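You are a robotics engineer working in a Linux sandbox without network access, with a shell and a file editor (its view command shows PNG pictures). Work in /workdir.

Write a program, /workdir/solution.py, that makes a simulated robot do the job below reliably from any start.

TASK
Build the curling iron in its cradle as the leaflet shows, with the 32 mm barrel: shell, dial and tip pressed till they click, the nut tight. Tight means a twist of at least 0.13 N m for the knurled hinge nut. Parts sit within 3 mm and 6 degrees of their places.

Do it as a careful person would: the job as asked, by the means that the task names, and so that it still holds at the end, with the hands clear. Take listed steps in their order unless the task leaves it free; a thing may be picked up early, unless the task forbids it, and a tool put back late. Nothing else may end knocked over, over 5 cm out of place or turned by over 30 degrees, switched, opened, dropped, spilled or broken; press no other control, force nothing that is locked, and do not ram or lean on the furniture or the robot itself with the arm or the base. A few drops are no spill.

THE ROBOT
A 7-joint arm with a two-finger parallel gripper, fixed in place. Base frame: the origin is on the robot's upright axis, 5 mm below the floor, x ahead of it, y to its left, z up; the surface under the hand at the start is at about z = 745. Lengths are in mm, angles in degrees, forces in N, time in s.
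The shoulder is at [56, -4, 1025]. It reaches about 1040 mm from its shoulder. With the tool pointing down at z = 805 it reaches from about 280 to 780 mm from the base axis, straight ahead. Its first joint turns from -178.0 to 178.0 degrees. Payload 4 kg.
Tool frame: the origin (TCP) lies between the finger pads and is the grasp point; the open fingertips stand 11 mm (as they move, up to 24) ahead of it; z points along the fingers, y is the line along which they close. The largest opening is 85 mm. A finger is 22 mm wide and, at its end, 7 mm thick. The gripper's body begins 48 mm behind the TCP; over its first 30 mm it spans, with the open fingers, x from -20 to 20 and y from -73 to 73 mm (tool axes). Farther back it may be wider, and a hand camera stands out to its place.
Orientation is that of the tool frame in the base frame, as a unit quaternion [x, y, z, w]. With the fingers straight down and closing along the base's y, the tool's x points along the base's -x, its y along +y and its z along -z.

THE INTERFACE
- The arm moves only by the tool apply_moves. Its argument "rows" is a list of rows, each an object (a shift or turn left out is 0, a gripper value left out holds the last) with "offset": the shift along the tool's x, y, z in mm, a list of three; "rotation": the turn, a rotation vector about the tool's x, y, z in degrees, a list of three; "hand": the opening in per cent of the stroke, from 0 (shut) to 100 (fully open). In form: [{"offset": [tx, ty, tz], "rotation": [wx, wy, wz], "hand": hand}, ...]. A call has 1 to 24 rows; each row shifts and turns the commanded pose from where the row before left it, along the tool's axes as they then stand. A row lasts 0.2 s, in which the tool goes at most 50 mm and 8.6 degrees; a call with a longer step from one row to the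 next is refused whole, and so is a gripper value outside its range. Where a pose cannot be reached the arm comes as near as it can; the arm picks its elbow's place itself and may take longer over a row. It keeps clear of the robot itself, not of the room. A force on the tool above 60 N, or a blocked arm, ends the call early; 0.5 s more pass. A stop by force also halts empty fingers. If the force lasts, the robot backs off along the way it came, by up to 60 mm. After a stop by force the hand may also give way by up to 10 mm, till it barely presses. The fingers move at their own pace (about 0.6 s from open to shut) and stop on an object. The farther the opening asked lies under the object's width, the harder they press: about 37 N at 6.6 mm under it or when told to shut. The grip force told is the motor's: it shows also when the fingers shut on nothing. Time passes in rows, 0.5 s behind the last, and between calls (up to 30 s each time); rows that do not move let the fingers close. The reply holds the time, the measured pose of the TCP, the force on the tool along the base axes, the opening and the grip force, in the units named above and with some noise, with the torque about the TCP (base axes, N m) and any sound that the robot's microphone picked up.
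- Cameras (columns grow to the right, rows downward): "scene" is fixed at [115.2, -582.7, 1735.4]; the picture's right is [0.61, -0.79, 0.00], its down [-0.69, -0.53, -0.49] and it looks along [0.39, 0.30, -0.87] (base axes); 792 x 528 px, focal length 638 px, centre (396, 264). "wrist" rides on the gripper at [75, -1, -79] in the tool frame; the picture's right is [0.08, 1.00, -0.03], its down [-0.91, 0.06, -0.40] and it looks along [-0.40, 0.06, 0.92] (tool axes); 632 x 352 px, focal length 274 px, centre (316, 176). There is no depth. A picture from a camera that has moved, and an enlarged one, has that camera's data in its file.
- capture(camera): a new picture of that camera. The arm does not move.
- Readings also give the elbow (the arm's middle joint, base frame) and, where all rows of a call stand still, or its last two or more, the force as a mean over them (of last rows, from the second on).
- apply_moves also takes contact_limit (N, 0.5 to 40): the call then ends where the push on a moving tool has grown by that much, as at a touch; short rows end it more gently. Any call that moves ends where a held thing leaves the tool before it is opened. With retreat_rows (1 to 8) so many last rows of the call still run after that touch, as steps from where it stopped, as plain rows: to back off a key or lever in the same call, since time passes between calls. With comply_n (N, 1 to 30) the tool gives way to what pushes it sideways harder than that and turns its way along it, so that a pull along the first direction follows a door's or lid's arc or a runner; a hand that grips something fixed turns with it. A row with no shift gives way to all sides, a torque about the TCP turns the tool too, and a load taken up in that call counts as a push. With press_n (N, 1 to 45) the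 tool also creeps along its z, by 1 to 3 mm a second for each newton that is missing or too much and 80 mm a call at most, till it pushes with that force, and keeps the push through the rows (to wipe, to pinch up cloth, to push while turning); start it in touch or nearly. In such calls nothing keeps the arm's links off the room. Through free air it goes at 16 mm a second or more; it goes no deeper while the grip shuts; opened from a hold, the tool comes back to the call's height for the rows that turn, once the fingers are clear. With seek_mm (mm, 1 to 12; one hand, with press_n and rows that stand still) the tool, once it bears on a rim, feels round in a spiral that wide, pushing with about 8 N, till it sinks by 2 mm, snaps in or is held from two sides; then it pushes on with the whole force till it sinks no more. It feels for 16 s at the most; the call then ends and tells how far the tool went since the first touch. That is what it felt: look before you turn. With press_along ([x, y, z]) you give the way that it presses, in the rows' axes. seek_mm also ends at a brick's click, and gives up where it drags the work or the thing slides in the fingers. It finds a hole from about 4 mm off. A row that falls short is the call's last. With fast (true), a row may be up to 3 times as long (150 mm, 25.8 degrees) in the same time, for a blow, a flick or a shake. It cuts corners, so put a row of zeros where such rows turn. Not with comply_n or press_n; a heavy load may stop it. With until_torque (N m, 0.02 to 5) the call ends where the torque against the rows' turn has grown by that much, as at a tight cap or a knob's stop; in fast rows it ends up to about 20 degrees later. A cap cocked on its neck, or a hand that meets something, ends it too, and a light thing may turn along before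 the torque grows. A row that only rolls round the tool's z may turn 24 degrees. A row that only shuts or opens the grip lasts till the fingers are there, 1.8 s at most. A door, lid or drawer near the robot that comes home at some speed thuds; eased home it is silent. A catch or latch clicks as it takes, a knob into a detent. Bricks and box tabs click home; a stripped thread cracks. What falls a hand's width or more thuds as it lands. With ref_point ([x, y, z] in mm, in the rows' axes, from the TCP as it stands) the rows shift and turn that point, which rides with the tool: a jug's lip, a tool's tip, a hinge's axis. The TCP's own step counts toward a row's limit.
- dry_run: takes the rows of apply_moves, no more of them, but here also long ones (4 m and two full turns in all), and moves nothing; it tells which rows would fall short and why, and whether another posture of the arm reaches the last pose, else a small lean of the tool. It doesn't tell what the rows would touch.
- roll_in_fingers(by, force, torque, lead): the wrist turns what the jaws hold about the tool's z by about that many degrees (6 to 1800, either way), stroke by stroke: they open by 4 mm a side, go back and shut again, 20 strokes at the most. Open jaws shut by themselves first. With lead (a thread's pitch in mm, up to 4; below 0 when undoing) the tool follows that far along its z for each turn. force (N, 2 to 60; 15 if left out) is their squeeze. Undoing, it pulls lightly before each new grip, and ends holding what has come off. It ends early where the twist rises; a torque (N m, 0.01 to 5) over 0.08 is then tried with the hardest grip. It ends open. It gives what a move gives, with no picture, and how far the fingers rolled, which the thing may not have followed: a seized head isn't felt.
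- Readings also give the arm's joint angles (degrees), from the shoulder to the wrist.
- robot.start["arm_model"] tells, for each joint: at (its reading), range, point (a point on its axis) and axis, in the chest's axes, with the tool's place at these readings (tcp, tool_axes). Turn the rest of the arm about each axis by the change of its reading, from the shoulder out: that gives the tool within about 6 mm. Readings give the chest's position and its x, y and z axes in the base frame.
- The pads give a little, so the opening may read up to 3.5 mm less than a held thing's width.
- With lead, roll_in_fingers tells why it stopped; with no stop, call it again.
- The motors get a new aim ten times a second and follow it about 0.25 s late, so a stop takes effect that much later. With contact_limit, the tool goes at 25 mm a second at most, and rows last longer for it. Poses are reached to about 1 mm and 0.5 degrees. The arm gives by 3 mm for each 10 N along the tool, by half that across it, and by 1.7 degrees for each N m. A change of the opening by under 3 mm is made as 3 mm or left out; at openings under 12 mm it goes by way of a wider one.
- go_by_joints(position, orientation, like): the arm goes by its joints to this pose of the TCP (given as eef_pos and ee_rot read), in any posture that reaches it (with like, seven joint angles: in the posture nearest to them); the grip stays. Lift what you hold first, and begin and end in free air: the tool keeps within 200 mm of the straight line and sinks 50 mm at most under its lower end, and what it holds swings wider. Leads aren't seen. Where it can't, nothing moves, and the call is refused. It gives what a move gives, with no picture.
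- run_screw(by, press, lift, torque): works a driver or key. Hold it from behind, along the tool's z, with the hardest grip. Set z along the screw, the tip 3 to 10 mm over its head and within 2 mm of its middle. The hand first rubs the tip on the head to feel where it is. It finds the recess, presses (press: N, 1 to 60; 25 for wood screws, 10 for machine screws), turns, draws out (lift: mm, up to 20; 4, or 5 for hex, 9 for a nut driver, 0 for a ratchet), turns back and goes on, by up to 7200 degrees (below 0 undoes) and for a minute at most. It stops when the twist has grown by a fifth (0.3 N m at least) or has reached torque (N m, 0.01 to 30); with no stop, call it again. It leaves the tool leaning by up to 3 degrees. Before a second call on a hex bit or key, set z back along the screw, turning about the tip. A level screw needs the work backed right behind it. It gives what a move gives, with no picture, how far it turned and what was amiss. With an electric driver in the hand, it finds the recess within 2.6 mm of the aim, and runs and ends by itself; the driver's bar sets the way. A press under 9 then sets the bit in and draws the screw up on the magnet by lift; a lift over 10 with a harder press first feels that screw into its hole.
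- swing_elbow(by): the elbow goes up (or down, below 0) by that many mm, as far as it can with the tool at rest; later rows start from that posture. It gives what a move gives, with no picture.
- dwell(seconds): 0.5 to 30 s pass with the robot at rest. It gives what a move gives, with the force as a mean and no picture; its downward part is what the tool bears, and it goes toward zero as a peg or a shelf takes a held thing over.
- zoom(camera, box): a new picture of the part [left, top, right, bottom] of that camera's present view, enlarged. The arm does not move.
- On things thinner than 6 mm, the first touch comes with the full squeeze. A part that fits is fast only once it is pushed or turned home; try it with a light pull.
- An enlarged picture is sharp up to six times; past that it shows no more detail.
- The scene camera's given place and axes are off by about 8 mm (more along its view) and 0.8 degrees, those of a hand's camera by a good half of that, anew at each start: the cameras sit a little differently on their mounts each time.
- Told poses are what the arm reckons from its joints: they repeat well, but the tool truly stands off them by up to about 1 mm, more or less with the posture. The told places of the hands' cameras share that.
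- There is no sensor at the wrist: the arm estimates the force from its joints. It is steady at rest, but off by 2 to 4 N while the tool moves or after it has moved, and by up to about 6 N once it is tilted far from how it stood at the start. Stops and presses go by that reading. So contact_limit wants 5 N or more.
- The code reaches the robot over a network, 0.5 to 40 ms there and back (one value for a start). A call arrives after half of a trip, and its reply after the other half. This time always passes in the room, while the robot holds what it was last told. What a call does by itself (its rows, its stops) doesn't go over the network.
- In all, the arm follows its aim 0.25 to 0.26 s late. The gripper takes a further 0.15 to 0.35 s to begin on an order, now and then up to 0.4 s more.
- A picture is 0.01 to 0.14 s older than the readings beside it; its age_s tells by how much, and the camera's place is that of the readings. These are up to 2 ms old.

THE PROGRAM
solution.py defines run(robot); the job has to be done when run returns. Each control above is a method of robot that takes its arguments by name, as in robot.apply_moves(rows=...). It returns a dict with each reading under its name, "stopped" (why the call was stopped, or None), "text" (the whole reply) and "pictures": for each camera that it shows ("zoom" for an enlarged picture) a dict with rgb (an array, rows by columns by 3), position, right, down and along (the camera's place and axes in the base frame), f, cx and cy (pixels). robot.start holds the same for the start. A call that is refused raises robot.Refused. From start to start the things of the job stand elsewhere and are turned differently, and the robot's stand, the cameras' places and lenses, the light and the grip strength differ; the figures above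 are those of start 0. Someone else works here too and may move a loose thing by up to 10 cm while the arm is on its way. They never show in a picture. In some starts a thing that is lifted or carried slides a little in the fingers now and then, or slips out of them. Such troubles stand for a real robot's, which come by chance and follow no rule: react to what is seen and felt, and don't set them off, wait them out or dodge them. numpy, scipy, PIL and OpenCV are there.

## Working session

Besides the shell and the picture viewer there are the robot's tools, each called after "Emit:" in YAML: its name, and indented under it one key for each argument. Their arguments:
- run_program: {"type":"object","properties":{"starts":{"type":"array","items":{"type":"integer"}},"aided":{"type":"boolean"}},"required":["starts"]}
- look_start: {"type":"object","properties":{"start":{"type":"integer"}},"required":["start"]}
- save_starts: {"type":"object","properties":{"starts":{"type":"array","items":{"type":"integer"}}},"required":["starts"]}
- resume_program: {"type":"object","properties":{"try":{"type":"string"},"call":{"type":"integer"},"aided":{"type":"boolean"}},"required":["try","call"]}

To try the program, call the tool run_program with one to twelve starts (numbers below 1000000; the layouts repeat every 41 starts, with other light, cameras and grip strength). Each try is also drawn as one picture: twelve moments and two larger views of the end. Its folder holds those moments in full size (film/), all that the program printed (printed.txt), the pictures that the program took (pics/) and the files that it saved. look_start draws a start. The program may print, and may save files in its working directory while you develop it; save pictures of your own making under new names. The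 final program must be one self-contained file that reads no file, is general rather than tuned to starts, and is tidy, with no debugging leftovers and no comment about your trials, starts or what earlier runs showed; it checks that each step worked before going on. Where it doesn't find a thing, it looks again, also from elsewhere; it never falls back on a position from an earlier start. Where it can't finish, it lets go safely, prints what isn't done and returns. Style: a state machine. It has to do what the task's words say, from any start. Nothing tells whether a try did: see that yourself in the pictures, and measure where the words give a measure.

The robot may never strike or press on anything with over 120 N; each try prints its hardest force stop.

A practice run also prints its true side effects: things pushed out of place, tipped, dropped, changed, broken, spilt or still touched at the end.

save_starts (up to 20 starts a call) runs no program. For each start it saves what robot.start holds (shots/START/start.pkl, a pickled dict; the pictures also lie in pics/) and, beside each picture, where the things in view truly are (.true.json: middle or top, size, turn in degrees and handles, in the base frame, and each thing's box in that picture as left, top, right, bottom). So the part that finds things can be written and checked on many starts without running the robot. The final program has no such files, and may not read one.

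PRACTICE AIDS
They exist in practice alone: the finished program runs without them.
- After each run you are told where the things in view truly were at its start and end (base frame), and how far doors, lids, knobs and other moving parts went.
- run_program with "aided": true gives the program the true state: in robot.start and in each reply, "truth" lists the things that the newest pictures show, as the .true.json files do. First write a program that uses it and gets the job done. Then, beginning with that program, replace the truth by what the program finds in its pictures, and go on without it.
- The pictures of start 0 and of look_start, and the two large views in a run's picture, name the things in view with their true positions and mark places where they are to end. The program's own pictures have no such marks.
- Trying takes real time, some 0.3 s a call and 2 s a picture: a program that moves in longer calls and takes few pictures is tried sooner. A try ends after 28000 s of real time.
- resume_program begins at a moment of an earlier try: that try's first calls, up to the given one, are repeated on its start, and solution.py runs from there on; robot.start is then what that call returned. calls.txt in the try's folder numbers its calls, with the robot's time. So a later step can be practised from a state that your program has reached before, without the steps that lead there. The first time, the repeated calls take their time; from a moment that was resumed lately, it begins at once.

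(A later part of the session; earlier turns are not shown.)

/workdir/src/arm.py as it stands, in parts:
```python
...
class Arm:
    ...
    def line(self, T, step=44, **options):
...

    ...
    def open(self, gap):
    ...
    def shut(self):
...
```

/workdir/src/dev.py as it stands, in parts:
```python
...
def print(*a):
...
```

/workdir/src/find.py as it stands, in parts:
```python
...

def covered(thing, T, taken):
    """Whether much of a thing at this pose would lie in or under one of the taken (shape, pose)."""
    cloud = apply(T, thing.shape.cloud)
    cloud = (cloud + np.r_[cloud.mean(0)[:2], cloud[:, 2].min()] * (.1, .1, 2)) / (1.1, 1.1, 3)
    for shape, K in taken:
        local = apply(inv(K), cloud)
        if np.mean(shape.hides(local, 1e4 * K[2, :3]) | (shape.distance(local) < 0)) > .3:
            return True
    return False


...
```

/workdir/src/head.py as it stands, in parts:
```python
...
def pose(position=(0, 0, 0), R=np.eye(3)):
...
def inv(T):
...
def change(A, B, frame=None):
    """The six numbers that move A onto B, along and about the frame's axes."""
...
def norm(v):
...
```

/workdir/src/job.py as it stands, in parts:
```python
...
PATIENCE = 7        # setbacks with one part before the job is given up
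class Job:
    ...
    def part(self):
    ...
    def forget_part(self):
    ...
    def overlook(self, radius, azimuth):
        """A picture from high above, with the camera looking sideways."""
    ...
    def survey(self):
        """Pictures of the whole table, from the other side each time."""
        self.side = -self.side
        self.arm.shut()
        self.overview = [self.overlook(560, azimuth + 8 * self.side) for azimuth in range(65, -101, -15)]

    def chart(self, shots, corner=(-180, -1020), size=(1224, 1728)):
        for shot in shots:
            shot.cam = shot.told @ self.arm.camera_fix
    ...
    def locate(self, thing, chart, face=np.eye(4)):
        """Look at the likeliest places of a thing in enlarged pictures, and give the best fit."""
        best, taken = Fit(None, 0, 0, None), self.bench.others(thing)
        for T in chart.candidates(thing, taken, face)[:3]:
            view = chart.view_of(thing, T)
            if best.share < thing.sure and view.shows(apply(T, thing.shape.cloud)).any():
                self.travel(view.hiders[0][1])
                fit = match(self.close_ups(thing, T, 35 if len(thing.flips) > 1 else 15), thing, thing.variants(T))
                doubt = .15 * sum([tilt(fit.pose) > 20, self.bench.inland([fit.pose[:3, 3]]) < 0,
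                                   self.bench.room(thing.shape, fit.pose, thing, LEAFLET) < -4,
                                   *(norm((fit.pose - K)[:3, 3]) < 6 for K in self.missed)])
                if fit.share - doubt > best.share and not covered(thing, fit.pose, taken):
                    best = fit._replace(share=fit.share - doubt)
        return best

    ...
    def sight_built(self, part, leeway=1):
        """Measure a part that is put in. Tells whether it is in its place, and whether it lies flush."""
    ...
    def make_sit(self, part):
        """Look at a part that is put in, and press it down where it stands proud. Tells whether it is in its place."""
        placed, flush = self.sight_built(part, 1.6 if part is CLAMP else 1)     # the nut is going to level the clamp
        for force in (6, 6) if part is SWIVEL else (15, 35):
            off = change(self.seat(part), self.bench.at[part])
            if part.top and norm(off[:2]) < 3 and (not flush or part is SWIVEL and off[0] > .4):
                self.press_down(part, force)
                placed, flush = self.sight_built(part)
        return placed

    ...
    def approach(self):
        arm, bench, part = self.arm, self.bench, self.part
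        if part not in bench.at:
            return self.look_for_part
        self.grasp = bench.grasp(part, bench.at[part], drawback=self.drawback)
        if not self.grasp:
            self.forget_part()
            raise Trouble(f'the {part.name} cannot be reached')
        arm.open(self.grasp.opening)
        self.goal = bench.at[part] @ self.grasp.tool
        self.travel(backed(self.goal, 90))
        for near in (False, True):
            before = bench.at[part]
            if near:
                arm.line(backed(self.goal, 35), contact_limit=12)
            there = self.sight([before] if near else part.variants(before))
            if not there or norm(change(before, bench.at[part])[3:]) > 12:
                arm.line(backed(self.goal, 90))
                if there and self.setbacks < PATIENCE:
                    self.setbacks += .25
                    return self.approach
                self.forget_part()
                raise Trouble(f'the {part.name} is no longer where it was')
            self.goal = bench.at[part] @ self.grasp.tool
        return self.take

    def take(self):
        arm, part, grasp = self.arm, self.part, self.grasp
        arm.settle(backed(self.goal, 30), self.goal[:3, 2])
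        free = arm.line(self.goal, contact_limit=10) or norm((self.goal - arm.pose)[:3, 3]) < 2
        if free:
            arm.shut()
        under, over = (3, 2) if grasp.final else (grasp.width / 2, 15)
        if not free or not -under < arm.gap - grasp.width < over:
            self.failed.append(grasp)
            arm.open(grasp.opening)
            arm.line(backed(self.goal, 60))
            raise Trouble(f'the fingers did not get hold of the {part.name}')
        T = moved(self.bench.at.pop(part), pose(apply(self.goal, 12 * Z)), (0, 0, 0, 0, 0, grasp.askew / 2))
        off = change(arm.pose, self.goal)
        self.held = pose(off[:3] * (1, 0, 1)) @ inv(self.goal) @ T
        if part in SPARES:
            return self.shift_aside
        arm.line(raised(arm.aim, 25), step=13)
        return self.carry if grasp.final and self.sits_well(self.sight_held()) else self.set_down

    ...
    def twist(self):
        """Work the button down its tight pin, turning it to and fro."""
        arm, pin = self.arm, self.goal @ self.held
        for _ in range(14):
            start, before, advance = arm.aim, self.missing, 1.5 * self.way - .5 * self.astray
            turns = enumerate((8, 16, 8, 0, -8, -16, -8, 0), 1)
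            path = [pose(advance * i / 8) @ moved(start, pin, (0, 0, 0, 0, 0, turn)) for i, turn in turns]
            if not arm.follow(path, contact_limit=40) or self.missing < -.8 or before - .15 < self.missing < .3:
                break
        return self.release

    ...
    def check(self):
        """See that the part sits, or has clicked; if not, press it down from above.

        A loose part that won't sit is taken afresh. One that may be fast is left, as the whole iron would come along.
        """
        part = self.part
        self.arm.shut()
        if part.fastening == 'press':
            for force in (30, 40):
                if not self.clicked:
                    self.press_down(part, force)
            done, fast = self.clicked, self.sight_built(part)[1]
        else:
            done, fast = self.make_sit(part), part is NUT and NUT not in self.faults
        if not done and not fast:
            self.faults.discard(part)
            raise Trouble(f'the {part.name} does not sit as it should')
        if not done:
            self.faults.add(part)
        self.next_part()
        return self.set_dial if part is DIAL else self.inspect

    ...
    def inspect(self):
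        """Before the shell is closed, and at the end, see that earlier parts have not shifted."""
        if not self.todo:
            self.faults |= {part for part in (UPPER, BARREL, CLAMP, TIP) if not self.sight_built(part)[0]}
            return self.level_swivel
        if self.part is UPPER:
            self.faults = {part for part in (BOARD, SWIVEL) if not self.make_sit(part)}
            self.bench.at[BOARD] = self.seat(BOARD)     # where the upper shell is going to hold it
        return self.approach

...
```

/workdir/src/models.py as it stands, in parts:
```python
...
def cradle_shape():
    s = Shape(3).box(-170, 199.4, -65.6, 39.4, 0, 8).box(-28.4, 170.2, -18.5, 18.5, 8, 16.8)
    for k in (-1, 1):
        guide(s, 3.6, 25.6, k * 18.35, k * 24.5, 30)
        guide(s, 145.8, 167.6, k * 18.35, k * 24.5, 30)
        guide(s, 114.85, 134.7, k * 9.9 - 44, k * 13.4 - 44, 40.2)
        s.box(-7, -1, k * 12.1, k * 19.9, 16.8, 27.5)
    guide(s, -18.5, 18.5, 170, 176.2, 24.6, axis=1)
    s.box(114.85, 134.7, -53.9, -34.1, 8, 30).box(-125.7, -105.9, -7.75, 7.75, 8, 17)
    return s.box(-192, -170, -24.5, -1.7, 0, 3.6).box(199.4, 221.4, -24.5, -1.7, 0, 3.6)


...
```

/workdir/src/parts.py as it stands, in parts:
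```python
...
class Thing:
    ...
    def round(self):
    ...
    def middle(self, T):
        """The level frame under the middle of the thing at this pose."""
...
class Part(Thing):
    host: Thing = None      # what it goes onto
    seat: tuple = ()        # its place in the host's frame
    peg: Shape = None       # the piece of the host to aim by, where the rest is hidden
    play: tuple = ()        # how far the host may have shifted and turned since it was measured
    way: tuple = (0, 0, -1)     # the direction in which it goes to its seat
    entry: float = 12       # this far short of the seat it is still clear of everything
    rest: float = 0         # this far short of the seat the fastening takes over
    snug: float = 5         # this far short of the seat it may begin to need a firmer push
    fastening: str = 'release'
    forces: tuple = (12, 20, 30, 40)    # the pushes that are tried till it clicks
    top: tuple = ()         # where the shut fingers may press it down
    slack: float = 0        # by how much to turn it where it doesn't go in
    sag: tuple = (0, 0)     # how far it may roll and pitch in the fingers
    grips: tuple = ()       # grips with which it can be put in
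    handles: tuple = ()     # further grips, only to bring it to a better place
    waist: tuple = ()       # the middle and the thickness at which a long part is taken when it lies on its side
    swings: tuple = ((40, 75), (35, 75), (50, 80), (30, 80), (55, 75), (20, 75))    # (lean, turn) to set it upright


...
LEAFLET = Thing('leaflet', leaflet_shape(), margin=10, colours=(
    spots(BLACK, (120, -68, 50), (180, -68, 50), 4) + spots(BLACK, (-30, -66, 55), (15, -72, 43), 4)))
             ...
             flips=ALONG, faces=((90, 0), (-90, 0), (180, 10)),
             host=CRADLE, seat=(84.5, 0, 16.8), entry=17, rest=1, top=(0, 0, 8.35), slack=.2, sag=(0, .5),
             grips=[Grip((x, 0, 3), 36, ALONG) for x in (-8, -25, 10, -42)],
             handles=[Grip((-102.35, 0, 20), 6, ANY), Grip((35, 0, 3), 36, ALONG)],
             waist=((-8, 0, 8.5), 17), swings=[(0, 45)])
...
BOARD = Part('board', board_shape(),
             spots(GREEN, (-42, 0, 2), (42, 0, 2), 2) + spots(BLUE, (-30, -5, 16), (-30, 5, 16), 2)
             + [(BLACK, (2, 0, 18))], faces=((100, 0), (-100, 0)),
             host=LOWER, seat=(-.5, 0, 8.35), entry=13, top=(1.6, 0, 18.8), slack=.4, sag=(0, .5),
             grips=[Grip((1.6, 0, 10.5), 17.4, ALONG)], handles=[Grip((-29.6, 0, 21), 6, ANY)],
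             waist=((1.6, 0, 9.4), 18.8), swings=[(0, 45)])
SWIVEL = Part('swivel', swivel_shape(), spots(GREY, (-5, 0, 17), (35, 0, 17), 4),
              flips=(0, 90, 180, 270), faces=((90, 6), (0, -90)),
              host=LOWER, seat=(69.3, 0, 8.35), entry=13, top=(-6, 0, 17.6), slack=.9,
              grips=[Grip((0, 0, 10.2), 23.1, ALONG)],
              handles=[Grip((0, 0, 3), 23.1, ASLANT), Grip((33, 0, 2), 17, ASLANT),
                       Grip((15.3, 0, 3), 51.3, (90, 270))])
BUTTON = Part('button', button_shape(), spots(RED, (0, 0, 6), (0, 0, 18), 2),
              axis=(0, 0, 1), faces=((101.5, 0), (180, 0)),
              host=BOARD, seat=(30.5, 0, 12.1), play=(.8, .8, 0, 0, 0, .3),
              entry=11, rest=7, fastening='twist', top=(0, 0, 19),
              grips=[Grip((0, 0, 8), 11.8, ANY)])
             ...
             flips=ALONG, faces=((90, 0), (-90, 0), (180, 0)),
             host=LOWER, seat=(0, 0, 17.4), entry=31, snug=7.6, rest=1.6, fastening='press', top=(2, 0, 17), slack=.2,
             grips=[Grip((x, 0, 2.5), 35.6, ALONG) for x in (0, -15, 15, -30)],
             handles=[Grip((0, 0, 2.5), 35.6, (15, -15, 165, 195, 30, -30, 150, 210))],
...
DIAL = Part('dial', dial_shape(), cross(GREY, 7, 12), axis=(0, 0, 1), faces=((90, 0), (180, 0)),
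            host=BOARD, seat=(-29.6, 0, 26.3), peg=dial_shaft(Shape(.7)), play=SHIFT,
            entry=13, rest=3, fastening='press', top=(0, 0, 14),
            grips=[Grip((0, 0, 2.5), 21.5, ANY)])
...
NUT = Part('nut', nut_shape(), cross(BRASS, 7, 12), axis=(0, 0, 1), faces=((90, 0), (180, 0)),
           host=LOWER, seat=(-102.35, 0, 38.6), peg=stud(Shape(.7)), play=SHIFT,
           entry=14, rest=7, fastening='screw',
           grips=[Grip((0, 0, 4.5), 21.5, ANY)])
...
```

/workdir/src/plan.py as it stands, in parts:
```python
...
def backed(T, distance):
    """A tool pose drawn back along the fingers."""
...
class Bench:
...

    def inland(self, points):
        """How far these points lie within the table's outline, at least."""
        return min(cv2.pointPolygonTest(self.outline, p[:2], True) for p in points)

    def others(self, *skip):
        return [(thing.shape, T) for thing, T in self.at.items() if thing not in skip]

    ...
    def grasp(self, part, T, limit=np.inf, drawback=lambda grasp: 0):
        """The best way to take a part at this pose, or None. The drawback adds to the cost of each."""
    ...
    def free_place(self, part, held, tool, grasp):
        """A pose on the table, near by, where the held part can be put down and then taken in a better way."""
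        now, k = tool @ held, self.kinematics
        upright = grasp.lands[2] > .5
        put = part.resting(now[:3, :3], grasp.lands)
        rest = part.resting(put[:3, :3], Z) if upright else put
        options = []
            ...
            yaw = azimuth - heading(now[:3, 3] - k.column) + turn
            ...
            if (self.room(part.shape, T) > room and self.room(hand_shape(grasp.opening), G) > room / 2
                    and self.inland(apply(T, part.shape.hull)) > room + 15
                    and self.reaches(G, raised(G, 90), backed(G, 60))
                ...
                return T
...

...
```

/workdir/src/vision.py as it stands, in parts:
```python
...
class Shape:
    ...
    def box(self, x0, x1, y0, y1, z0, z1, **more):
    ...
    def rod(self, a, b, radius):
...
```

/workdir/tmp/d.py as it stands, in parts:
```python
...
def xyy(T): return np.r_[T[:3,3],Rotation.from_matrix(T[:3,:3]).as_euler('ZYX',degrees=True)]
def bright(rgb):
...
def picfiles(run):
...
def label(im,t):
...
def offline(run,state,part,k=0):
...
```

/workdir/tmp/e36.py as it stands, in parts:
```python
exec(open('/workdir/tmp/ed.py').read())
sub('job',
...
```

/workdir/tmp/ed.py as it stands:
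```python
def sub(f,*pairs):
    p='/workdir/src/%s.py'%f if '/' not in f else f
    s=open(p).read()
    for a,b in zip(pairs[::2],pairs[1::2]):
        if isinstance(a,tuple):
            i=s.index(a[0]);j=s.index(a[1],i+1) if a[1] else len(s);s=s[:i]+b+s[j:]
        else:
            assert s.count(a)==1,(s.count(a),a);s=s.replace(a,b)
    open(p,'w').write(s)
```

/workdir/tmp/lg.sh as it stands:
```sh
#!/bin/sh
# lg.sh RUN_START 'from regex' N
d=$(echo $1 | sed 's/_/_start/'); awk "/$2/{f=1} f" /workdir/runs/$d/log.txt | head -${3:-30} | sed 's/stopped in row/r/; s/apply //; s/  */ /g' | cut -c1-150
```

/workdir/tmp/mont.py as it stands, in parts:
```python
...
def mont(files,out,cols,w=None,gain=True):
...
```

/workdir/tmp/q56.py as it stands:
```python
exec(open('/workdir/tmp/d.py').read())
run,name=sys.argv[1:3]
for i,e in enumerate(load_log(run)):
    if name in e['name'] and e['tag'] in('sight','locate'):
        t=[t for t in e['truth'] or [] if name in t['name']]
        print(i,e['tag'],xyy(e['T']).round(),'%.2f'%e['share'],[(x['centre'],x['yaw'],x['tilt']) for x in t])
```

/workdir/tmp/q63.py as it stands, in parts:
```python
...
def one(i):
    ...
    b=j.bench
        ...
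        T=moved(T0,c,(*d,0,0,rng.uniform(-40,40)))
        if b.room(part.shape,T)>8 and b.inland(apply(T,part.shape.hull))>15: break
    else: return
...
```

```bash
cd /workdir && sed -n 822,842p runs/074_start79/calls.txt | tr '\n' ';'; cat > tmp/q68.py <<'EOF'
exec(open('/workdir/tmp/d.py').read())
run=sys.argv[1];f,byc=picfiles(run);a,b=map(int,sys.argv[2:4])
ims=[label(bright(cv2.imread(byc[c]+'.png')[...,::-1]),str(c)) for c in byc if a<=c<=b]
mont(ims[:6],'/workdir/tmp/a.png',2,gain=False)
EOF
python3 tmp/q68.py 074_79 818 842; python3 - <<'EOF'
exec(open('/workdir/tmp/d.py').read())
j=offline('074_79','set_down','dial',1);print(j.grasp,xyy(j.held),xyy(j.arm.aim));T=j.bench.free_place(DIAL,j.held,j.arm.aim,j.grasp);print(xyy(T),xyy(T@inv(j.held)))
EOF
```

```text
822 961.4 s dwell;823 961.5 s zoom;824 962.2 s apply_moves;825 963.0 s apply_moves;826 963.7 s apply_moves;827 964.4 s apply_moves;828 966.3 s apply_moves;829 967.4 s apply_moves;830 968.3 s apply_moves;831 971.2 s apply_moves;832 972.1 s apply_moves;833 974.3 s apply_moves;834 975.8 s apply_moves;835 977.4 s apply_moves;836 978.5 s apply_moves;837 981.0 s apply_moves;838 982.1 s dwell;839 982.1 s capture;840 984.4 s apply_moves;841 985.5 s dwell;842 985.5 s capture;Grasp(tool=array([[ 0.  , -1.  ,  0.  ,  0.  ],
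       [ 0.  ,  0.  , -1.  , 15.45],
       [ 1.  ,  0.  ,  0.  ,  0.  ],
       [ 0.  ,  0.  ,  0.  ,  1.  ]]), width=np.float64(20.8), opening=35, final=False, askew=0, lands=array([0., 1., 0.])) [  0.61   0.    15.43 -90.     0.   -90.  ] [ 253.26 -677.05  781.61  -81.84   -0.08  179.99]
[ 196.87 -612.09  740.93  -55.75    0.     90.  ] [ 197.38 -611.75  756.35 -145.75    0.   -180.  ]
```

View /workdir/tmp/a.png

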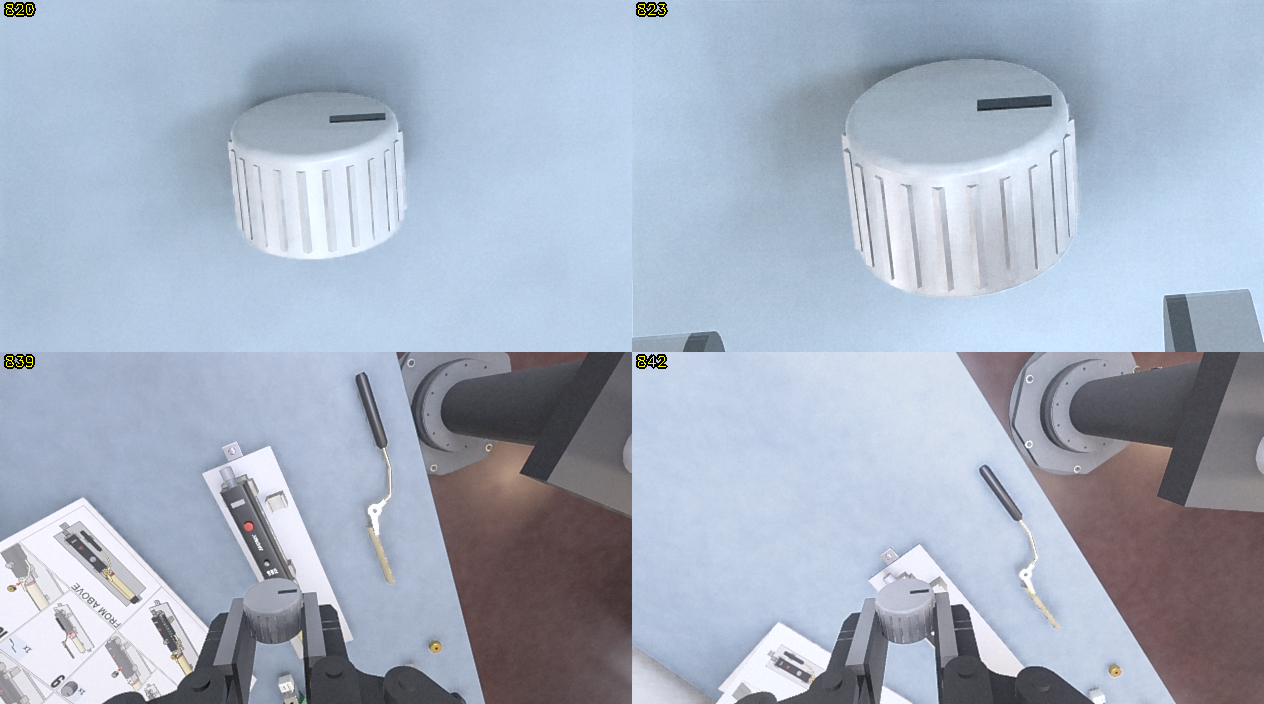

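```bash
cd /workdir && cat > solution.py <<'EOF'
def run(robot):
    def show(r):
        print(r['clock'], r['eef_pos'], r['ft_force'], r['finger_gap'], r['gripper_force'], [l for l in r['text'].split('\n')[7:] if l.split()[0] not in ('joint', 'joints', 'chest', 'elbow:')])
        r = robot.zoom(camera='wrist', box=[140, 170, 460, 350])
        print([(t['centre'], t['tilt']) for t in r['truth'] if 'dial' in t['name']])
    show(robot.start)
    show(robot.apply_moves(rows=[{'offset': [0, 0, -12]}] * 5))
    show(robot.apply_moves(rows=[{'hand': 0}]))
EOF
```

```text
(no output)
```

Emit:
resume_program:
  try: "074_start79"
  call: 834
  aided: true

```text
start 79: the program ran to its end; ended at 979 s after 5 calls; force stops 0; side effects: mi dial is still touched; picture: runs/075_start79/film.png
truly, at the start (base frame, mm): lower handle shell middle [270.0, -718.0, 755.0], turned 130.0 degrees; medium barrel middle [706.0, -181.0, 747.0], turned 31.0 degrees; control board middle [131.0, -566.0, 748.0], turned 85.0 degrees; cord swivel middle [51.0, -523.0, 739.0], turned 37.0 degrees; power button middle [562.0, -306.0, 740.0], turned 71.0 degrees; iron clamp middle [263.0, -376.0, 744.0], turned -138.0 degrees; upper handle shell middle [0.0, -701.0, 739.0], turned -89.0 degrees; heat dial middle [324.0, -660.0, 737.0], turned -103.0 degrees; knurled hinge nut middle [503.0, -148.0, 737.0], turned -26.0 degrees; cool tip middle [616.0, -40.0, 746.0], turned 175.0 degrees
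truly, at the end (base frame, mm): lower handle shell middle [394.0, -514.0, 772.0], turned -139.0 degrees; medium barrel middle [502.0, -418.0, 764.0], turned -138.0 degrees; cord swivel middle [320.0, -579.0, 764.0], turned -139.0 degrees; iron clamp middle [263.0, -376.0, 744.0], turned -138.0 degrees; upper handle shell middle [384.0, -523.0, 773.0], turned -139.0 degrees; heat dial middle [190.0, -617.0, 799.0], turned -54.0 degrees; knurled hinge nut middle [503.0, -148.0, 737.0], turned -26.0 degrees; cool tip middle [616.0, -40.0, 746.0], turned 175.0 degrees; leaflet middle [617.0, -670.0, 863.0], turned -128.0 degrees
975.8 [197.5, -611.7, 756.3] [-3.0, -0.9, 1.2] 34.7 0.0 ['gripper_force: 0.0']
[([193.0, -624.0, 742.0], 87)]
977.4 [197.6, -611.2, 814.1] [-0.8, -1.6, 0.6] 34.7 0.1 []
[([193.0, -623.0, 800.0], 87)]
978.8 [197.6, -611.2, 813.7] [-1.1, -0.9, -0.2] 20.3 77.6 ['gripper_force: 77.6']
[([190.0, -617.0, 799.0], 87)]
```

```bash
cd /workdir && python3 - <<'EOF'
exec(open('/workdir/tmp/d.py').read())
f=sorted(glob.glob('runs/075_start79/pics/*zoom.png'))[-3:]
mont([bright(cv2.imread(x)[...,::-1]) for x in f],'/workdir/tmp/a.png',3,gain=False,w=500)
EOF
```

```text
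(no output)
```

View /workdir/tmp/a.png

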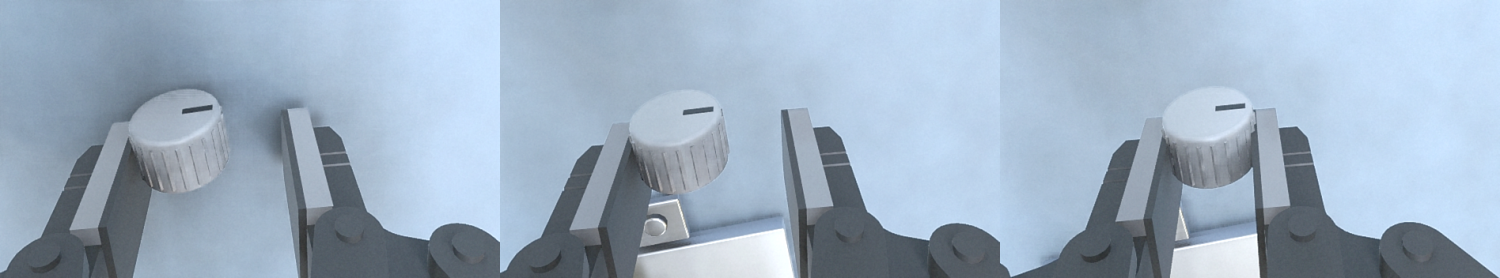

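```bash
cd /workdir && python3 tmp/q56.py 074_79 dial | cut -c1-170 | tail -10;  python3 tmp/q68.py 074_79 963 990; python3 - <<'EOF'
exec(open('/workdir/tmp/d.py').read())
for k in (2,3):
    j=offline('074_79','take','dial',k);print(j.grasp[1:],xyy(inv(j.grasp.tool)),xyy(j.goal))
EOF
```

```text
193 locate [ 314. -614.  749.  120.    0.   90.] 0.51 [([194.0, -543.0, 1100.0], 103.0, 90)]
194 locate [ 527. -309.  749.   42.   -0.   90.] 0.74 [([539.0, -291.0, 1099.0], 148.0, 90)]
195 locate [ 361. -591.  749. -138.    0.   90.] 0.55 [([329.0, -490.0, 1100.0], 118.0, 90)]
196 locate [ 526. -309.  749.   42.   -0.   90.] 0.74 [([540.0, -291.0, 1100.0], 148.0, 90)]
197 locate [ 329. -484.  749.   42.   -0.   90.] 0.34 [([329.0, -490.0, 1101.0], 118.0, 91)]
198 locate [ 274. -584.  749.   41.    0.   90.] 0.91 [([195.0, -544.0, 1101.0], 103.0, 91)]
199 sight [ 270. -588.  749.   42.   -0.   90.] 0.91 [([129.0, -513.0, 741.0], -126.0, 90)]
200 sight [ 267. -591.  749.   40.   -0.   90.] 0.91 [([129.0, -513.0, 741.0], -126.0, 90)]
201 sight [ 270. -589.  749.   41.   -0.   90.] 0.91 [([129.0, -513.0, 741.0], -126.0, 90)]
202 sight [ 269. -589.  749.   40.   -0.   90.] 0.79 [([129.0, -513.0, 741.0], -126.0, 90)]
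(np.float64(14.0), 28, False, 0, array([0., 1., 0.])) [  -7.      7.     15.84 -180.      0.    -90.  ] [ 266.36 -600.84  764.56 -139.55    0.   -180.  ]
(np.float64(14.0), 28, False, 0, array([0., 1., 0.])) [   0.      7.     15.84 -180.      0.    -90.  ] [ 273.47 -594.74  764.5  -139.52    0.   -180.  ]
```

View /workdir/tmp/a.png

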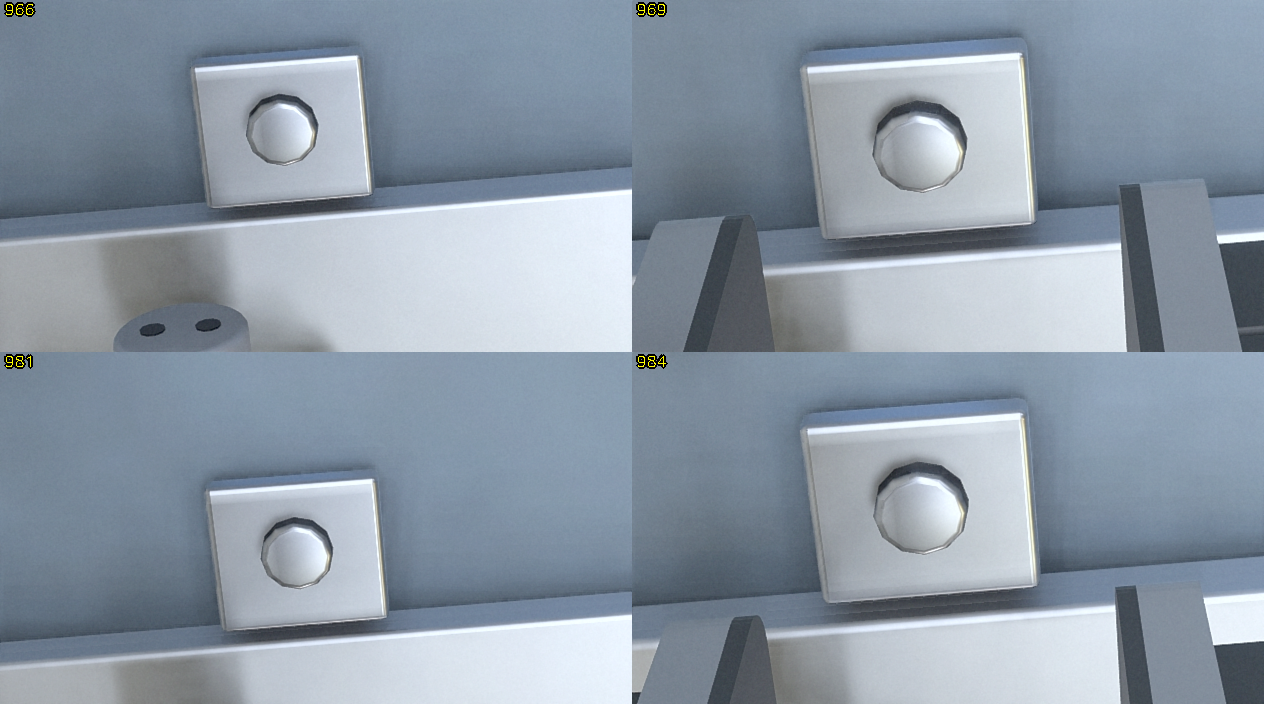

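```bash
cd /workdir && sed -n '/^class Shot/,/^def fit_alone/p' src/vision.py; cat > tmp/q69.py <<'EOF'
import re,glob,sys,numpy as np
R=[]
for f in sorted(glob.glob('runs/0[567]*/log.txt')):
    s=open(f).read()
    for m in re.finditer(r'APPROACH [^\n]*\n(?:      [^\n]*\n)*   #\d+ sight [^\n]*\n   #(\d+) sight (.*?) \d (\S+) \[(.*?)\]\n',s):
        d=np.array(m[4].split(),float);R.append((round(np.linalg.norm(d[:3]),1),f[5:-8],m[1],m[2],m[3],d.round(1).tolist()))
R.sort(reverse=True);print(len(R))
for r in R[:14]: print(*r)
EOF
python3 tmp/q69.py
```

```text
class Shot:
    """A picture with its camera; `hiders` lists (shape, pose) of what may stand in the way."""

    def __init__(self, picture, fix=np.eye(4), hiders=()):
        self.rgb = np.asarray(picture['rgb'])
        self.told = camera_of(picture)
        self.cam = self.told @ fix
        self.f, self.centre = picture['f'], np.array([picture['cx'], picture['cy']]) - .5
        self.size = np.array(self.rgb.shape[1::-1])
        self.hiders = list(hiders)

    def project(self, P):
        Q = apply(inv(self.cam), P)
        return self.centre + self.f * Q[..., :2] / np.maximum(Q[..., 2:], 1)

    def shows(self, P, margin=3):
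        uv = self.project(P)
        seen = (uv > margin).all(1) & (uv < self.size - 1 - margin).all(1)
        for shape, T in self.hiders:
            seen[seen] = ~shape.hides(apply(inv(T), P[seen]), apply(inv(T), self.cam[:3, 3]))
        return seen

    def sample(self, uv, blur):
        """The colours at these pixels, in the picture blurred by so many pixels."""
        where = np.float32(uv).reshape(-1, *uv.shape[-2:])
        picture = cv2.GaussianBlur(np.float32(self.rgb), (0, 0), blur)
        found = cv2.remap(picture, where, None, cv2.INTER_LINEAR, borderMode=cv2.BORDER_REPLICATE)
        return found.reshape(*uv.shape[:-1], 3)


class Edges:
    """The visible edge points of a shape in one shot, and the contrast found across each of them.

    Offsets are in mm at the point's distance. `grad` is the offset's change for a shift of the point.
    """

    def __init__(self, shot, shape, T, reach, most=600):
        eye = apply(inv(T), shot.cam[:3, 3])
        P, D = shape.edges(eye)
        index = np.flatnonzero(shot.shows(apply(T, P)))
        index = index[::max(1, len(index) // (2 * most))]
        index = index[~shape.hides(P[index], eye)]
        ray = P[index] - eye
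        index = index[norm(np.cross(ray, D[index])) > .2 * norm(ray)]
        self.index, self.n = index, len(index)
        self.P, D = apply(T, P[index]), D[index] @ T[:3, :3].T
        self.uv = shot.project(self.P)
        along = shot.project(self.P + .1 * D) - self.uv
        along /= norm(along)[:, None]
        self.normal = along[:, ::-1] * (1, -1)
        Q = apply(inv(shot.cam), self.P)
        self.grad = np.c_[self.normal, -np.sum(self.normal * Q[:, :2], 1) / Q[:, 2]] @ shot.cam[:3, :3].T
        self.scale = shot.f / Q[:, 2]
        self.pixel = 1 / np.median(self.scale) if self.n else 1.
        self.step = max(self.pixel / 2, reach / 24)
        self.half = int(np.ceil(max(reach, 5 * self.pixel) / self.step)) + 2
        self.rise = self.contrast = np.zeros((self.n, 2 * self.half + 1), np.float32)
        if self.n:
            s = np.arange(-self.half - 1, self.half + 2) * self.step
            uv = self.uv[:, None] + (self.normal * self.scale[:, None])[:, None] * s[:, None]
            blur = max(.5, .7 * self.step / self.pixel)
            side_by_side = [uv + k * max(1, blur) * along[:, None] for k in (-2.4, -1.2, 0, 1.2, 2.4)]
            line = shot.sample(np.array(side_by_side), blur).mean(0)
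            self.rise = norm(line[:, 2:] - line[:, :-2]) / np.sqrt(line[:, 1:-1].mean(2) + 15)
            self.contrast = self.rise / max(2.5 * np.percentile(self.rise, 30), .12)

    def jacobian(self, frame):
        """Offsets per mm and per degree of the shape's motion along and about the frame's axes."""
        turn = np.cross(self.P - frame[:3, 3], self.grad) * np.pi / 180
        return np.c_[self.grad @ frame[:3, :3], turn @ frame[:3, :3]]

    def peaks(self):
        """The contrast where it stands out from its surroundings, scaled to 0..1."""
        around = cv2.blur(self.contrast, (9, 1), borderType=cv2.BORDER_REPLICATE)
        return np.maximum(self.contrast - around, 0) / (self.contrast + 1.5)

    def nearest(self, expected, width):
        """The best edge near each point's expected offset: its offset, its weight, and if it plainly lies there."""
        c = self.contrast
        left, mid, right = c[:, :-2], c[:, 1:-1], c[:, 2:]
        top = (mid >= left) & (mid > right) & (mid > 1)
        fraction = .5 * (left - right) / np.where(top, left - 2 * mid + right, -1e9)
        offset = (np.arange(1 - self.half, self.half) + fraction) * self.step
        worth = top * mid / (mid + 3) * np.exp(-.5 * ((offset - np.reshape(expected, (-1, 1))) / width) ** 2)
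        best = np.arange(self.n), worth.argmax(1)
        plain = (worth[best] > .2) & (self.rise[:, 1:-1][best] > .33)
        return offset[best], worth[best], plain & (abs(offset[best] - expected) < .28 + 1.2 * self.pixel)


def search(shots, shape, T, ranges, frame=None):
    """The pose, within the six ranges about the frame's axes, at which most edges are met."""
    frame = T if frame is None else frame
    ranges = np.array(ranges, float)
    lever = np.r_[1, 1, 1, [norm(np.ptp(shape.hull, axis=0)) / 2 * np.pi / 180] * 3]
    reach = min(norm((ranges * lever)[:3]) + (ranges * lever)[3:].max(), 30)
    sets = [e for e in (Edges(s, shape, T, reach, 400 // len(shots)) for s in shots) if e.n]
    if not sets:
        return T
    step = 1.3 * np.mean([e.step for e in sets])
    while np.prod(2 * np.ceil(ranges * lever / step) + 1) > 30000:
        step *= 1.1
    axes = [np.linspace(-r, r, 2 * int(np.ceil(r * k / step)) + 1) for r, k in zip(ranges, lever)]
    grid = np.stack(np.meshgrid(*axes), -1).reshape(-1, 6).astype(np.float32)
    total = np.zeros(len(grid))
    for e in sets:
        worth = cv2.GaussianBlur(e.peaks(), (7, 1), .5 * step / e.step)
        worth[:, [0, -1]] = 0
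        for row, J in zip(worth, (e.jacobian(frame) / e.step).astype(np.float32)):
            total += row.take((grid @ J + e.half + .5).astype(np.int32), mode='clip')
    return moved(T, frame, grid[total.argmax()].astype(float))


Fit = namedtuple('Fit', 'pose share count information')


def refine(shots, shape, T, free, frame=None, prior=None, widths=(1.2, .6, .3)):
    """Pull the pose onto the nearest edges. `free` tells how far it may stray from the prior on each axis.

    Gives the pose, the share of the edge points that were met, their count, and how firmly they hold it.
    """
    frame = T if frame is None else frame
    prior = T if prior is None else prior
    H = hold = np.diag(1 / np.maximum(free, 1e-4) ** 2)
    for width in widths:
        sets = [e for e in (Edges(s, shape, T, 3 * width + 1) for s in shots) if e.n]
        if sum(e.n for e in sets) < 8:
            return Fit(T, 0., 0, hold)
        off, d = change(prior, T, frame), np.zeros(6)
        for _ in range(5):
            H, g, met = hold.copy(), -hold @ off, []
            for e in sets:
                J = e.jacobian(frame)
                offset, worth, there = e.nearest(J @ d, max(width, 1.3 * e.pixel))
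                weight = worth / (.3 + e.pixel) ** 2
                H += (J.T * weight) @ J
                g += (J.T * weight) @ offset
                met.append(there)
            d = np.linalg.solve(H, g)
        T, met = moved(T, frame, d), np.concatenate(met)
    return Fit(T, met.mean(), len(met), H)


def fit_alone(shot, shape, T):
1575
9.0 074_start70 84 upper shell 0.07 [7.2, 5.3, -0.0, -0.0, -0.0, -1.8]
8.7 062_start250 14 lower shell 0.00 [8.1, 3.0, -0.0, -0.0, -0.0, -0.6]
7.9 063_start249 78 upper shell 0.00 [5.5, -5.8, -0.0, 0.0, -0.0, 0.9]
7.7 053_start174 37 board 0.04 [3.1, -7.1, -0.0, -0.0, 0.0, 7.5]
7.6 057_start215 36 board 0.04 [3.5, 6.8, -0.0, -0.0, -0.0, -5.4]
7.6 052_start136 76 upper shell 0.00 [7.1, 2.7, 0.0, -0.0, 0.0, 0.6]
7.2 053_start173 37 board 0.00 [3.2, -6.5, -0.0, -0.0, -0.0, 6.2]
7.2 052_start139 46 swivel 0.00 [7.1, -1.2, 0.0, 0.0, 0.0, -7.0]
7.1 067_start31 14 lower shell 0.01 [6.3, 3.3, 0.0, 0.0, -0.0, 0.5]
7.0 064_start288 111 upper shell 0.00 [-6.7, 2.1, 0.0, 0.0, -0.0, 1.6]
6.7 063_start264 79 upper shell 0.01 [-4.6, -4.9, 0.0, -0.0, -0.0, -3.2]
6.7 050_start127 35 board 0.00 [1.0, -6.7, -0.0, 0.0, 0.0, -4.3]
6.2 074_start73 44 swivel 0.04 [-2.2, -5.8, 0.0, -0.0, -0.0, 1.3]
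6.2 059_start229 14 lower shell 0.02 [-0.1, -6.2, 0.0, -0.0, 0.0, 2.1]
```

```bash
cd /workdir && sed -i 's/for r in R\[:14\]/for r in [r for r in R if float(r[4])>.7][:14]/' tmp/q69.py && python3 tmp/q69.py
```

```text
1575
3.8 074_start79 200 dial 0.91 [-3.8, -0.0, 0.2, -0.0, -1.1, -0.0]
1.0 053_start173 120 nut 0.96 [-0.7, -0.7, -0.0, 0.0, -0.0, -0.0]
0.9 074_start79 202 dial 0.79 [-0.9, -0.0, -0.0, -0.0, -0.8, -0.0]
0.8 057_start216 48 swivel 0.95 [-0.0, -0.8, 0.0, -0.0, 0.0, 0.4]
0.8 050_start129 91 dial 0.99 [-0.1, 0.8, -0.1, 0.0, 0.0, 0.0]
0.8 050_start126 101 clamp 0.92 [0.6, 0.4, -0.1, 0.0, 0.0, -0.0]
0.7 074_start76 118 nut 0.99 [-0.2, 0.7, -0.0, 0.0, -0.0, 0.0]
0.7 065_start301 125 tip 1.00 [-0.6, -0.3, 0.2, 0.0, -0.0, -0.0]
0.7 064_start288 157 nut 0.99 [0.1, -0.7, -0.0, 0.0, -0.0, 0.0]
0.7 064_start287 115 nut 0.93 [-0.2, -0.6, -0.0, 0.0, -0.0, -0.0]
0.7 063_start263 120 nut 0.96 [-0.5, 0.6, -0.0, -0.0, -0.0, -0.0]
0.7 062_start248 14 lower shell 0.99 [0.6, -0.1, 0.3, -0.0, -0.0, -0.0]
0.7 059_start228 111 nut 0.97 [0.1, -0.7, 0.0, 0.0, -0.0, 0.0]
0.7 059_start225 14 lower shell 0.97 [-0.7, -0.2, 0.1, 0.0, -0.0, -0.0]
```

```bash
cd /workdir && cat > tmp/e37.py <<'EOF'
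exec(open('/workdir/tmp/ed.py').read())
sub('models','''    return s.box(-192, -170, -24.5, -1.7, 0, 3.6).box(199.4, 221.4, -24.5, -1.7, 0, 3.6)
''','''    for x in (-181, 210.4):
        s.box(x - 11, x + 11, -24.5, -1.7, 0, 3.6).rod((x, -13.1, 3.6), (x, -13.1, 6.6), 4.7)
    return s
''')
sub('find','''def covered(thing, T, taken):''','''def inland(outline, points):
    """How far these points lie within an outline, at least."""
    return min(cv2.pointPolygonTest(outline, p[:2], True) for p in points)


def covered(thing, T, taken):''')
sub('plan',('    def inland','    def others'),'','self.inland(apply','inland(self.outline, apply')
sub('parts',"forces: tuple = (12, 20, 30, 40)    # the pushes that are tried till it clicks","forces: tuple = (15, 35)    # the pushes that are tried till it sits or clicks",
"top=(-6, 0, 17.6), slack=.9,","top=(-6, 0, 17.6), slack=.9, forces=(6, 6),",
"fastening='twist', top=(0, 0, 19),","fastening='twist', top=(0, 0, 19), forces=(15,),",
'''entry=31, snug=7.6, rest=1.6, fastening='press', top=(2, 0, 17), slack=.2,
''','''slack=.2,
             entry=31, snug=7.6, rest=1.6, fastening='press', top=(2, 0, 17), forces=(12, 20, 30, 40),
''',"fastening='press', top=(0, 0, 14),","fastening='press', top=(0, 0, 14), forces=(12, 20, 30, 40),")
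sub('job','self.bench.inland([fit.pose[:3, 3]]) < 0','inland(chart.outline, [thing.middle(fit.pose)[:, 3]]) < 0',
'thing, LEAFLET) < -4','thing, LEAFLET) < -3',
'for force in (6, 6) if part is SWIVEL else (15, 35):','for force in part.forces:',
'''        """Work the button down its tight pin, turning it to and fro."""''','''        """Work the button down its tight pin, turning it to and fro, till it sinks no more; the pads may slide."""''',
'for _ in range(14):','for _ in range(22):',
'self.missing < -.8 or before - .15 < self.missing < .3','self.missing < -6 or before - .35 < self.missing < .3',
'''            done, fast = self.make_sit(part), part is NUT and NUT not in self.faults
''','''            done, fast = self.make_sit(part), part is NUT and NUT not in self.faults
            if part is BUTTON and not done:
                fast = self.sight_built(BUTTON, 2.5)[0]
''','as the whole iron would come along','as its host would come along',
'for part in (BOARD, SWIVEL) if not self.make_sit(part)}','for part in (BOARD, SWIVEL, *self.faults & {BUTTON}) if not self.make_sit(part)}',
'''        self.arm.shut()
        shots = [self.overlook(np.clip''','''        self.arm.shut()
        if self.arm.gap > 3 and self.grasp:     # the part has clung to a pad
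            self.held = inv(self.grasp.tool)
            return self.set_down
        shots = [self.overlook(np.clip''',
'''            self.failed.append(grasp)
''','''            self.failed.append(grasp)
            if arm.gap < 2:
                self.forget_part()
''',
'''            if not there or norm(change(before, bench.at[part])[3:]) > 12:
                arm.line(backed(self.goal, 90))
                if there and self.setbacks < PATIENCE:
''','''            shift, turn = norm(change(before, bench.at[part]).reshape(2, 3))
            if not there or turn > 12 or near and shift > 2.5:
                arm.line(backed(self.goal, 90))
                if there and turn > 12 and self.setbacks < PATIENCE:
''')
EOF
python3 tmp/e37.py; sed -i 's/b.inland(apply/inland(b.outline,apply/' tmp/q63.py; awk 'length>120' src/[a-ce-z]*.py; python3 tmp/res.py 074_79 approach dial 2
```

```text
074_start79 532
```

```bash
cd /workdir && tmp/lg.sh 074_121 'cannot be reached' 14 | cut -c1-150; grep -B8 'cannot be reached' runs/074_start121/log.txt | cut -c1-150; python3 tmp/q56.py 074_121 upper | cut -c1-150
```

```text
!! approach: the upper shell cannot be reached
493 t650 cpu85 RECOVER upper shell 
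493 t650 cpu85 APPROACH upper shell 
493 t650 cpu85 LOOK_FOR_PART upper shell 
 #91 locate upper shell 1 0.96 [-0.22 0.03 0. -0. -0. 0.21]
510 t670 cpu87 APPROACH upper shell 
 #92 sight upper shell 2 1.00 [ 0.17 -0.75 -0.27 -0. 0. -0.03]
 #93 sight upper shell 3 1.00 [-0.04 -0.4 0.04 -0. 0. -0.01]
521 t682 cpu88 TAKE upper shell polar [669. -90. 761. -2. 0. -0.] final True opening 50 width 35.6
 525 F [-0.16, -0.3, 0.31] gap 36.0 
 #94 sight_held upper shell 3 0.98 [-0.69 -0.33 -0. 0. 0. 0.26]
 #95 sight_held upper shell 3 0.99 [-0.63 -0.32 -0.55 0. 0.36 0.27]
530 t689 cpu88 CARRY upper shell 
 #96 sight_held upper shell 3 0.88 [-0.16 -0.1 0. -0. -0. -0.07]
   #84 sight_built swivel 2 0.93 [-0.88  0.84  2.18 -0.2  11.74 -0.1 ]
   #85 sight_cradle cradle 1 0.97 [-0.06 -0.21  0.08  0.   -0.   -0.01]
   #86 sight_built swivel 2 0.95 [ 0.42 -0.77 -0.02 -0.82  0.68 -0.65]
   #87 sight_built swivel 2 0.96 [ 0.4  -0.77 -0.01 -0.82  0.72 -0.65]
   #88 sight_cradle cradle 1 0.97 [-0.21  0.2  -0.08  0.   -0.    0.01]
   #89 sight_built swivel 2 0.96 [ 0.35  0.13  0.22  0.01  0.89 -0.53]
   #90 sight_built swivel 2 0.96 [ 0.38  0.11  0.19 -0.06  0.8  -0.5 ]
493 t650 cpu85 APPROACH upper shell 
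!! approach: the upper shell cannot be reached
7 locate [  58. -669.  754.   88.    0.  180.] 0.95 [([61.0, -668.0, 745.0], 88.0, 0)]
91 locate [  60. -669.  737.   88.   -0.    0.] 0.96 [([61.0, -668.0, 745.0], 88.0, 0)]
92 sight [  60. -669.  736.   88.   -0.   -0.] 1.00 [([61.0, -668.0, 745.0], 88.0, 0)]
93 sight [  61. -669.  736.   88.    0.   -0.] 1.00 [([61.0, -668.0, 745.0], 88.0, 0)]
```

Emit:
resume_program:
  try: "074_start79"
  call: 532
  aided: true

```text
start 79: the program ran to its end; ended at 984 s after 296 calls; force stops 0; side effects: none; picture: runs/076_start79/film.png
truly, at the start (base frame, mm): lower handle shell middle [270.0, -718.0, 755.0], turned 130.0 degrees; medium barrel middle [706.0, -181.0, 747.0], turned 31.0 degrees; control board middle [131.0, -566.0, 748.0], turned 85.0 degrees; cord swivel middle [51.0, -523.0, 739.0], turned 37.0 degrees; power button middle [562.0, -306.0, 740.0], turned 71.0 degrees; iron clamp middle [263.0, -376.0, 744.0], turned -138.0 degrees; upper handle shell middle [0.0, -701.0, 739.0], turned -89.0 degrees; heat dial middle [324.0, -660.0, 737.0], turned -103.0 degrees; knurled hinge nut middle [503.0, -148.0, 737.0], turned -26.0 degrees; cool tip middle [616.0, -40.0, 746.0], turned 175.0 degrees
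truly, at the end (base frame, mm): lower handle shell middle [394.0, -514.0, 772.0], turned -139.0 degrees; medium barrel middle [502.0, -418.0, 764.0], turned -138.0 degrees; cord swivel middle [320.0, -579.0, 764.0], turned -139.0 degrees; iron clamp middle [263.0, -376.0, 744.0], turned -138.0 degrees; upper handle shell middle [384.0, -523.0, 773.0], turned -139.0 degrees; heat dial middle [179.0, -585.0, 741.0], turned -94.0 degrees; knurled hinge nut middle [503.0, -148.0, 737.0], turned -26.0 degrees; cool tip middle [616.0, -40.0, 746.0], turned 175.0 degrees
750 dial approach: the dial is no longer where it was
828 dial Not done: dial, clamp, nut, tip.
cpu 34
```

```bash
cd /workdir && tmp/lg.sh 076_79 'APPROACH dial' 150 | grep -v -e 'RECOVER' -e INSPECT | cut -c1-150 | head -60; python3 tmp/res.py 074_69 twist button
```

```text
532 t622 cpu1 APPROACH dial 
532 t622 cpu1 LOOK_FOR_PART dial 
 #0 locate dial 1 0.78 [-1.41 6.96 10.4 89.83 6.42 6.42]
 #1 locate dial 1 0.11 [-0.27 1.57 -0.01 0. -0. 0. ]
 #2 locate dial 1 0.73 [ 7.28 7.9 10.4 84.02 -38.11 -38.11]
 #3 locate dial 1 0.80 [-0.54 0. -0.12 -0. 0.85 0. ]
 #4 locate dial 1 0.61 [-2.67 -0. 0.93 -0. 0.63 0. ]
 #5 locate dial 1 0.73 [ 2.59 -0. 4.88 -0. -147.1 -0. ]
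 #6 locate dial 1 0.78 [ -1.11 -6.41 3.6 -89.85 6.18 -6.18]
 #7 locate dial 1 0.73 [ 7.1 -7.94 3.6 -84.01 -38.14 38.14]
 #8 locate dial 1 0.11 [ -3.41 -3.15 14. 180. -0. -0. ]
 #9 locate dial 1 0.52 [-6.78 6.74 10.41 87.15 26.45 26.45]
 #10 locate dial 1 0.73 [-4.91 7.81 10.4 85.87 31.76 31.76]
 #11 locate dial 1 0.62 [-6.6 -7.21 10.4 44.52 98.4 98.4 ]
 #12 locate dial 1 0.63 [-0.95 0. 0.84 0. -0.35 0. ]
 #13 locate dial 1 0.73 [ 2.6 -0. 0.57 -0. -3.49 -0. ]
 #14 locate dial 1 0.37 [ 0.24 -10.4 10.89 -90. 0. -0. ]
 #15 locate dial 1 0.83 [ -4.97 2.72 3.6 -86.01 31.22 -31.22]
 #16 locate dial 1 0.57 [ -7.65 6.6 3.6 -44.53 98.39 -98.39]
 #17 locate dial 1 0.55 [ -7.63 -5.02 3.6 -85.04 34.76 -34.76]
 #18 locate dial 1 0.76 [-1.72 7.17 10.4 89.87 5.65 5.65]
 #19 locate dial 1 0.66 [ 7.17 6.83 10.4 84.03 -38.08 -38.08]
 #20 locate dial 1 0.74 [-7.51 5.03 10.4 89.81 6.79 6.79]
 #21 locate dial 1 0.88 [ 0.14 -0. 0.24 -0. 3.21 0. ]
 #22 locate dial 1 0.82 [ -0.37 0. 13.92 0. 176.66 0. ]
 #23 locate dial 1 0.53 [-0.49 -0. -0.55 -0. 0.4 0. ]
 #24 locate dial 1 0.73 [ -1.26 -6.35 3.6 -89.83 6.47 -6.47]
 #25 locate dial 1 0.38 [-13.19 -3.01 3.6 -51.89 91.25 -91.25]
 #26 locate dial 1 0.49 [ -1.34 16.9 3.6 -25.9 -112.94 112.94]
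 #27 locate dial 1 0.47 [ 7.75 -2.05 10.4 40.63 -101.82 -101.82]
 #28 locate dial 1 0.54 [-8.27 2.67 10.4 85.78 32.1 32.1 ]
 #29 locate dial 1 0.72 [-7.36 5.98 10.4 85.7 32.4 32.4 ]
 #30 locate dial 1 0.72 [-3.26 0. 0.54 -0. 0.88 -0. ]
 #31 locate dial 1 0.66 [ 10.51 0. 6.77 0. -80.71 -0. ]
 #32 locate dial 1 0.74 [ 0.28 -0. 0.46 -0. -1.42 -0. ]
 #33 locate dial 1 0.88 [ -7.03 -8.04 3.59 -85.76 32.18 -32.18]
 #34 locate dial 1 0.46 [ 8.18 1.78 3.6 -41.05 -101.46 101.46]
 #35 locate dial 1 0.73 [ -5.21 -8.04 3.6 -85.73 32.31 -32.31]
674 t777 cpu20 LOOK_ON_WORK dial 
 #36 sight_cradle cradle 1 0.99 [ 0.09 -0.21 0.18 -0. 0. 0.01]
 #37 look_on_work dial 2 0.32 [-0.33 0.09 -1.63 0.07 -6.21 0. ]
 #38 look_on_work dial 2 0.45 [ 0.59 0.26 0.4 0.77 -2.54 -0. ]
 #39 sight_cradle cradle 1 0.99 [ 0.03 -0.02 0.07 0. 0. -0. ]
 #40 look_on_work dial 2 0.39 [-1.2 -0.26 -0.69 -0.19 1.3 0. ]
 #41 look_on_work dial 2 0.40 [-1.48 0.01 -0.93 0.35 3.27 -0.01]
 #42 sight_cradle cradle 1 1.00 [-0.03 0.36 -0.12 0. 0. 0. ]
 #43 look_on_work dial 2 0.30 [-1.12 -0.17 -1.04 -0.44 3.38 -0. ]
 #44 look_on_work dial 2 0.39 [-2.53 -0.41 -4.3 0.74 0.14 0. ]
702 t806 cpu26 APPROACH dial 
 #45 sight dial 1 0.91 [ 1.24 0.01 13.82 0. -179. -0. ]
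708 t814 cpu27 APPROACH dial 
 #46 sight dial 1 0.87 [ 0.22 -0.02 0.14 -0. -1.55 0. ]
 #47 sight dial 1 0.93 [-0.03 -0. 0.06 -0. -0.23 -0. ]
717 t828 cpu27 TAKE dial polar [705. -74. 756. -8. -0. -0.] final False opening 35 width 20.8
 722 F [-1.01, -0.68, 0.6] gap 19.9 
723 t835 cpu27 SET_DOWN dial 
728 t844 cpu28 APPROACH dial 
728 t844 cpu28 LOOK_FOR_PART dial 
 #48 locate dial 1 0.91 [ 9.03 4.78 10.4 81.46 -45.37 -45.37]
742 t861 cpu29 APPROACH dial 
074_start69 372
```

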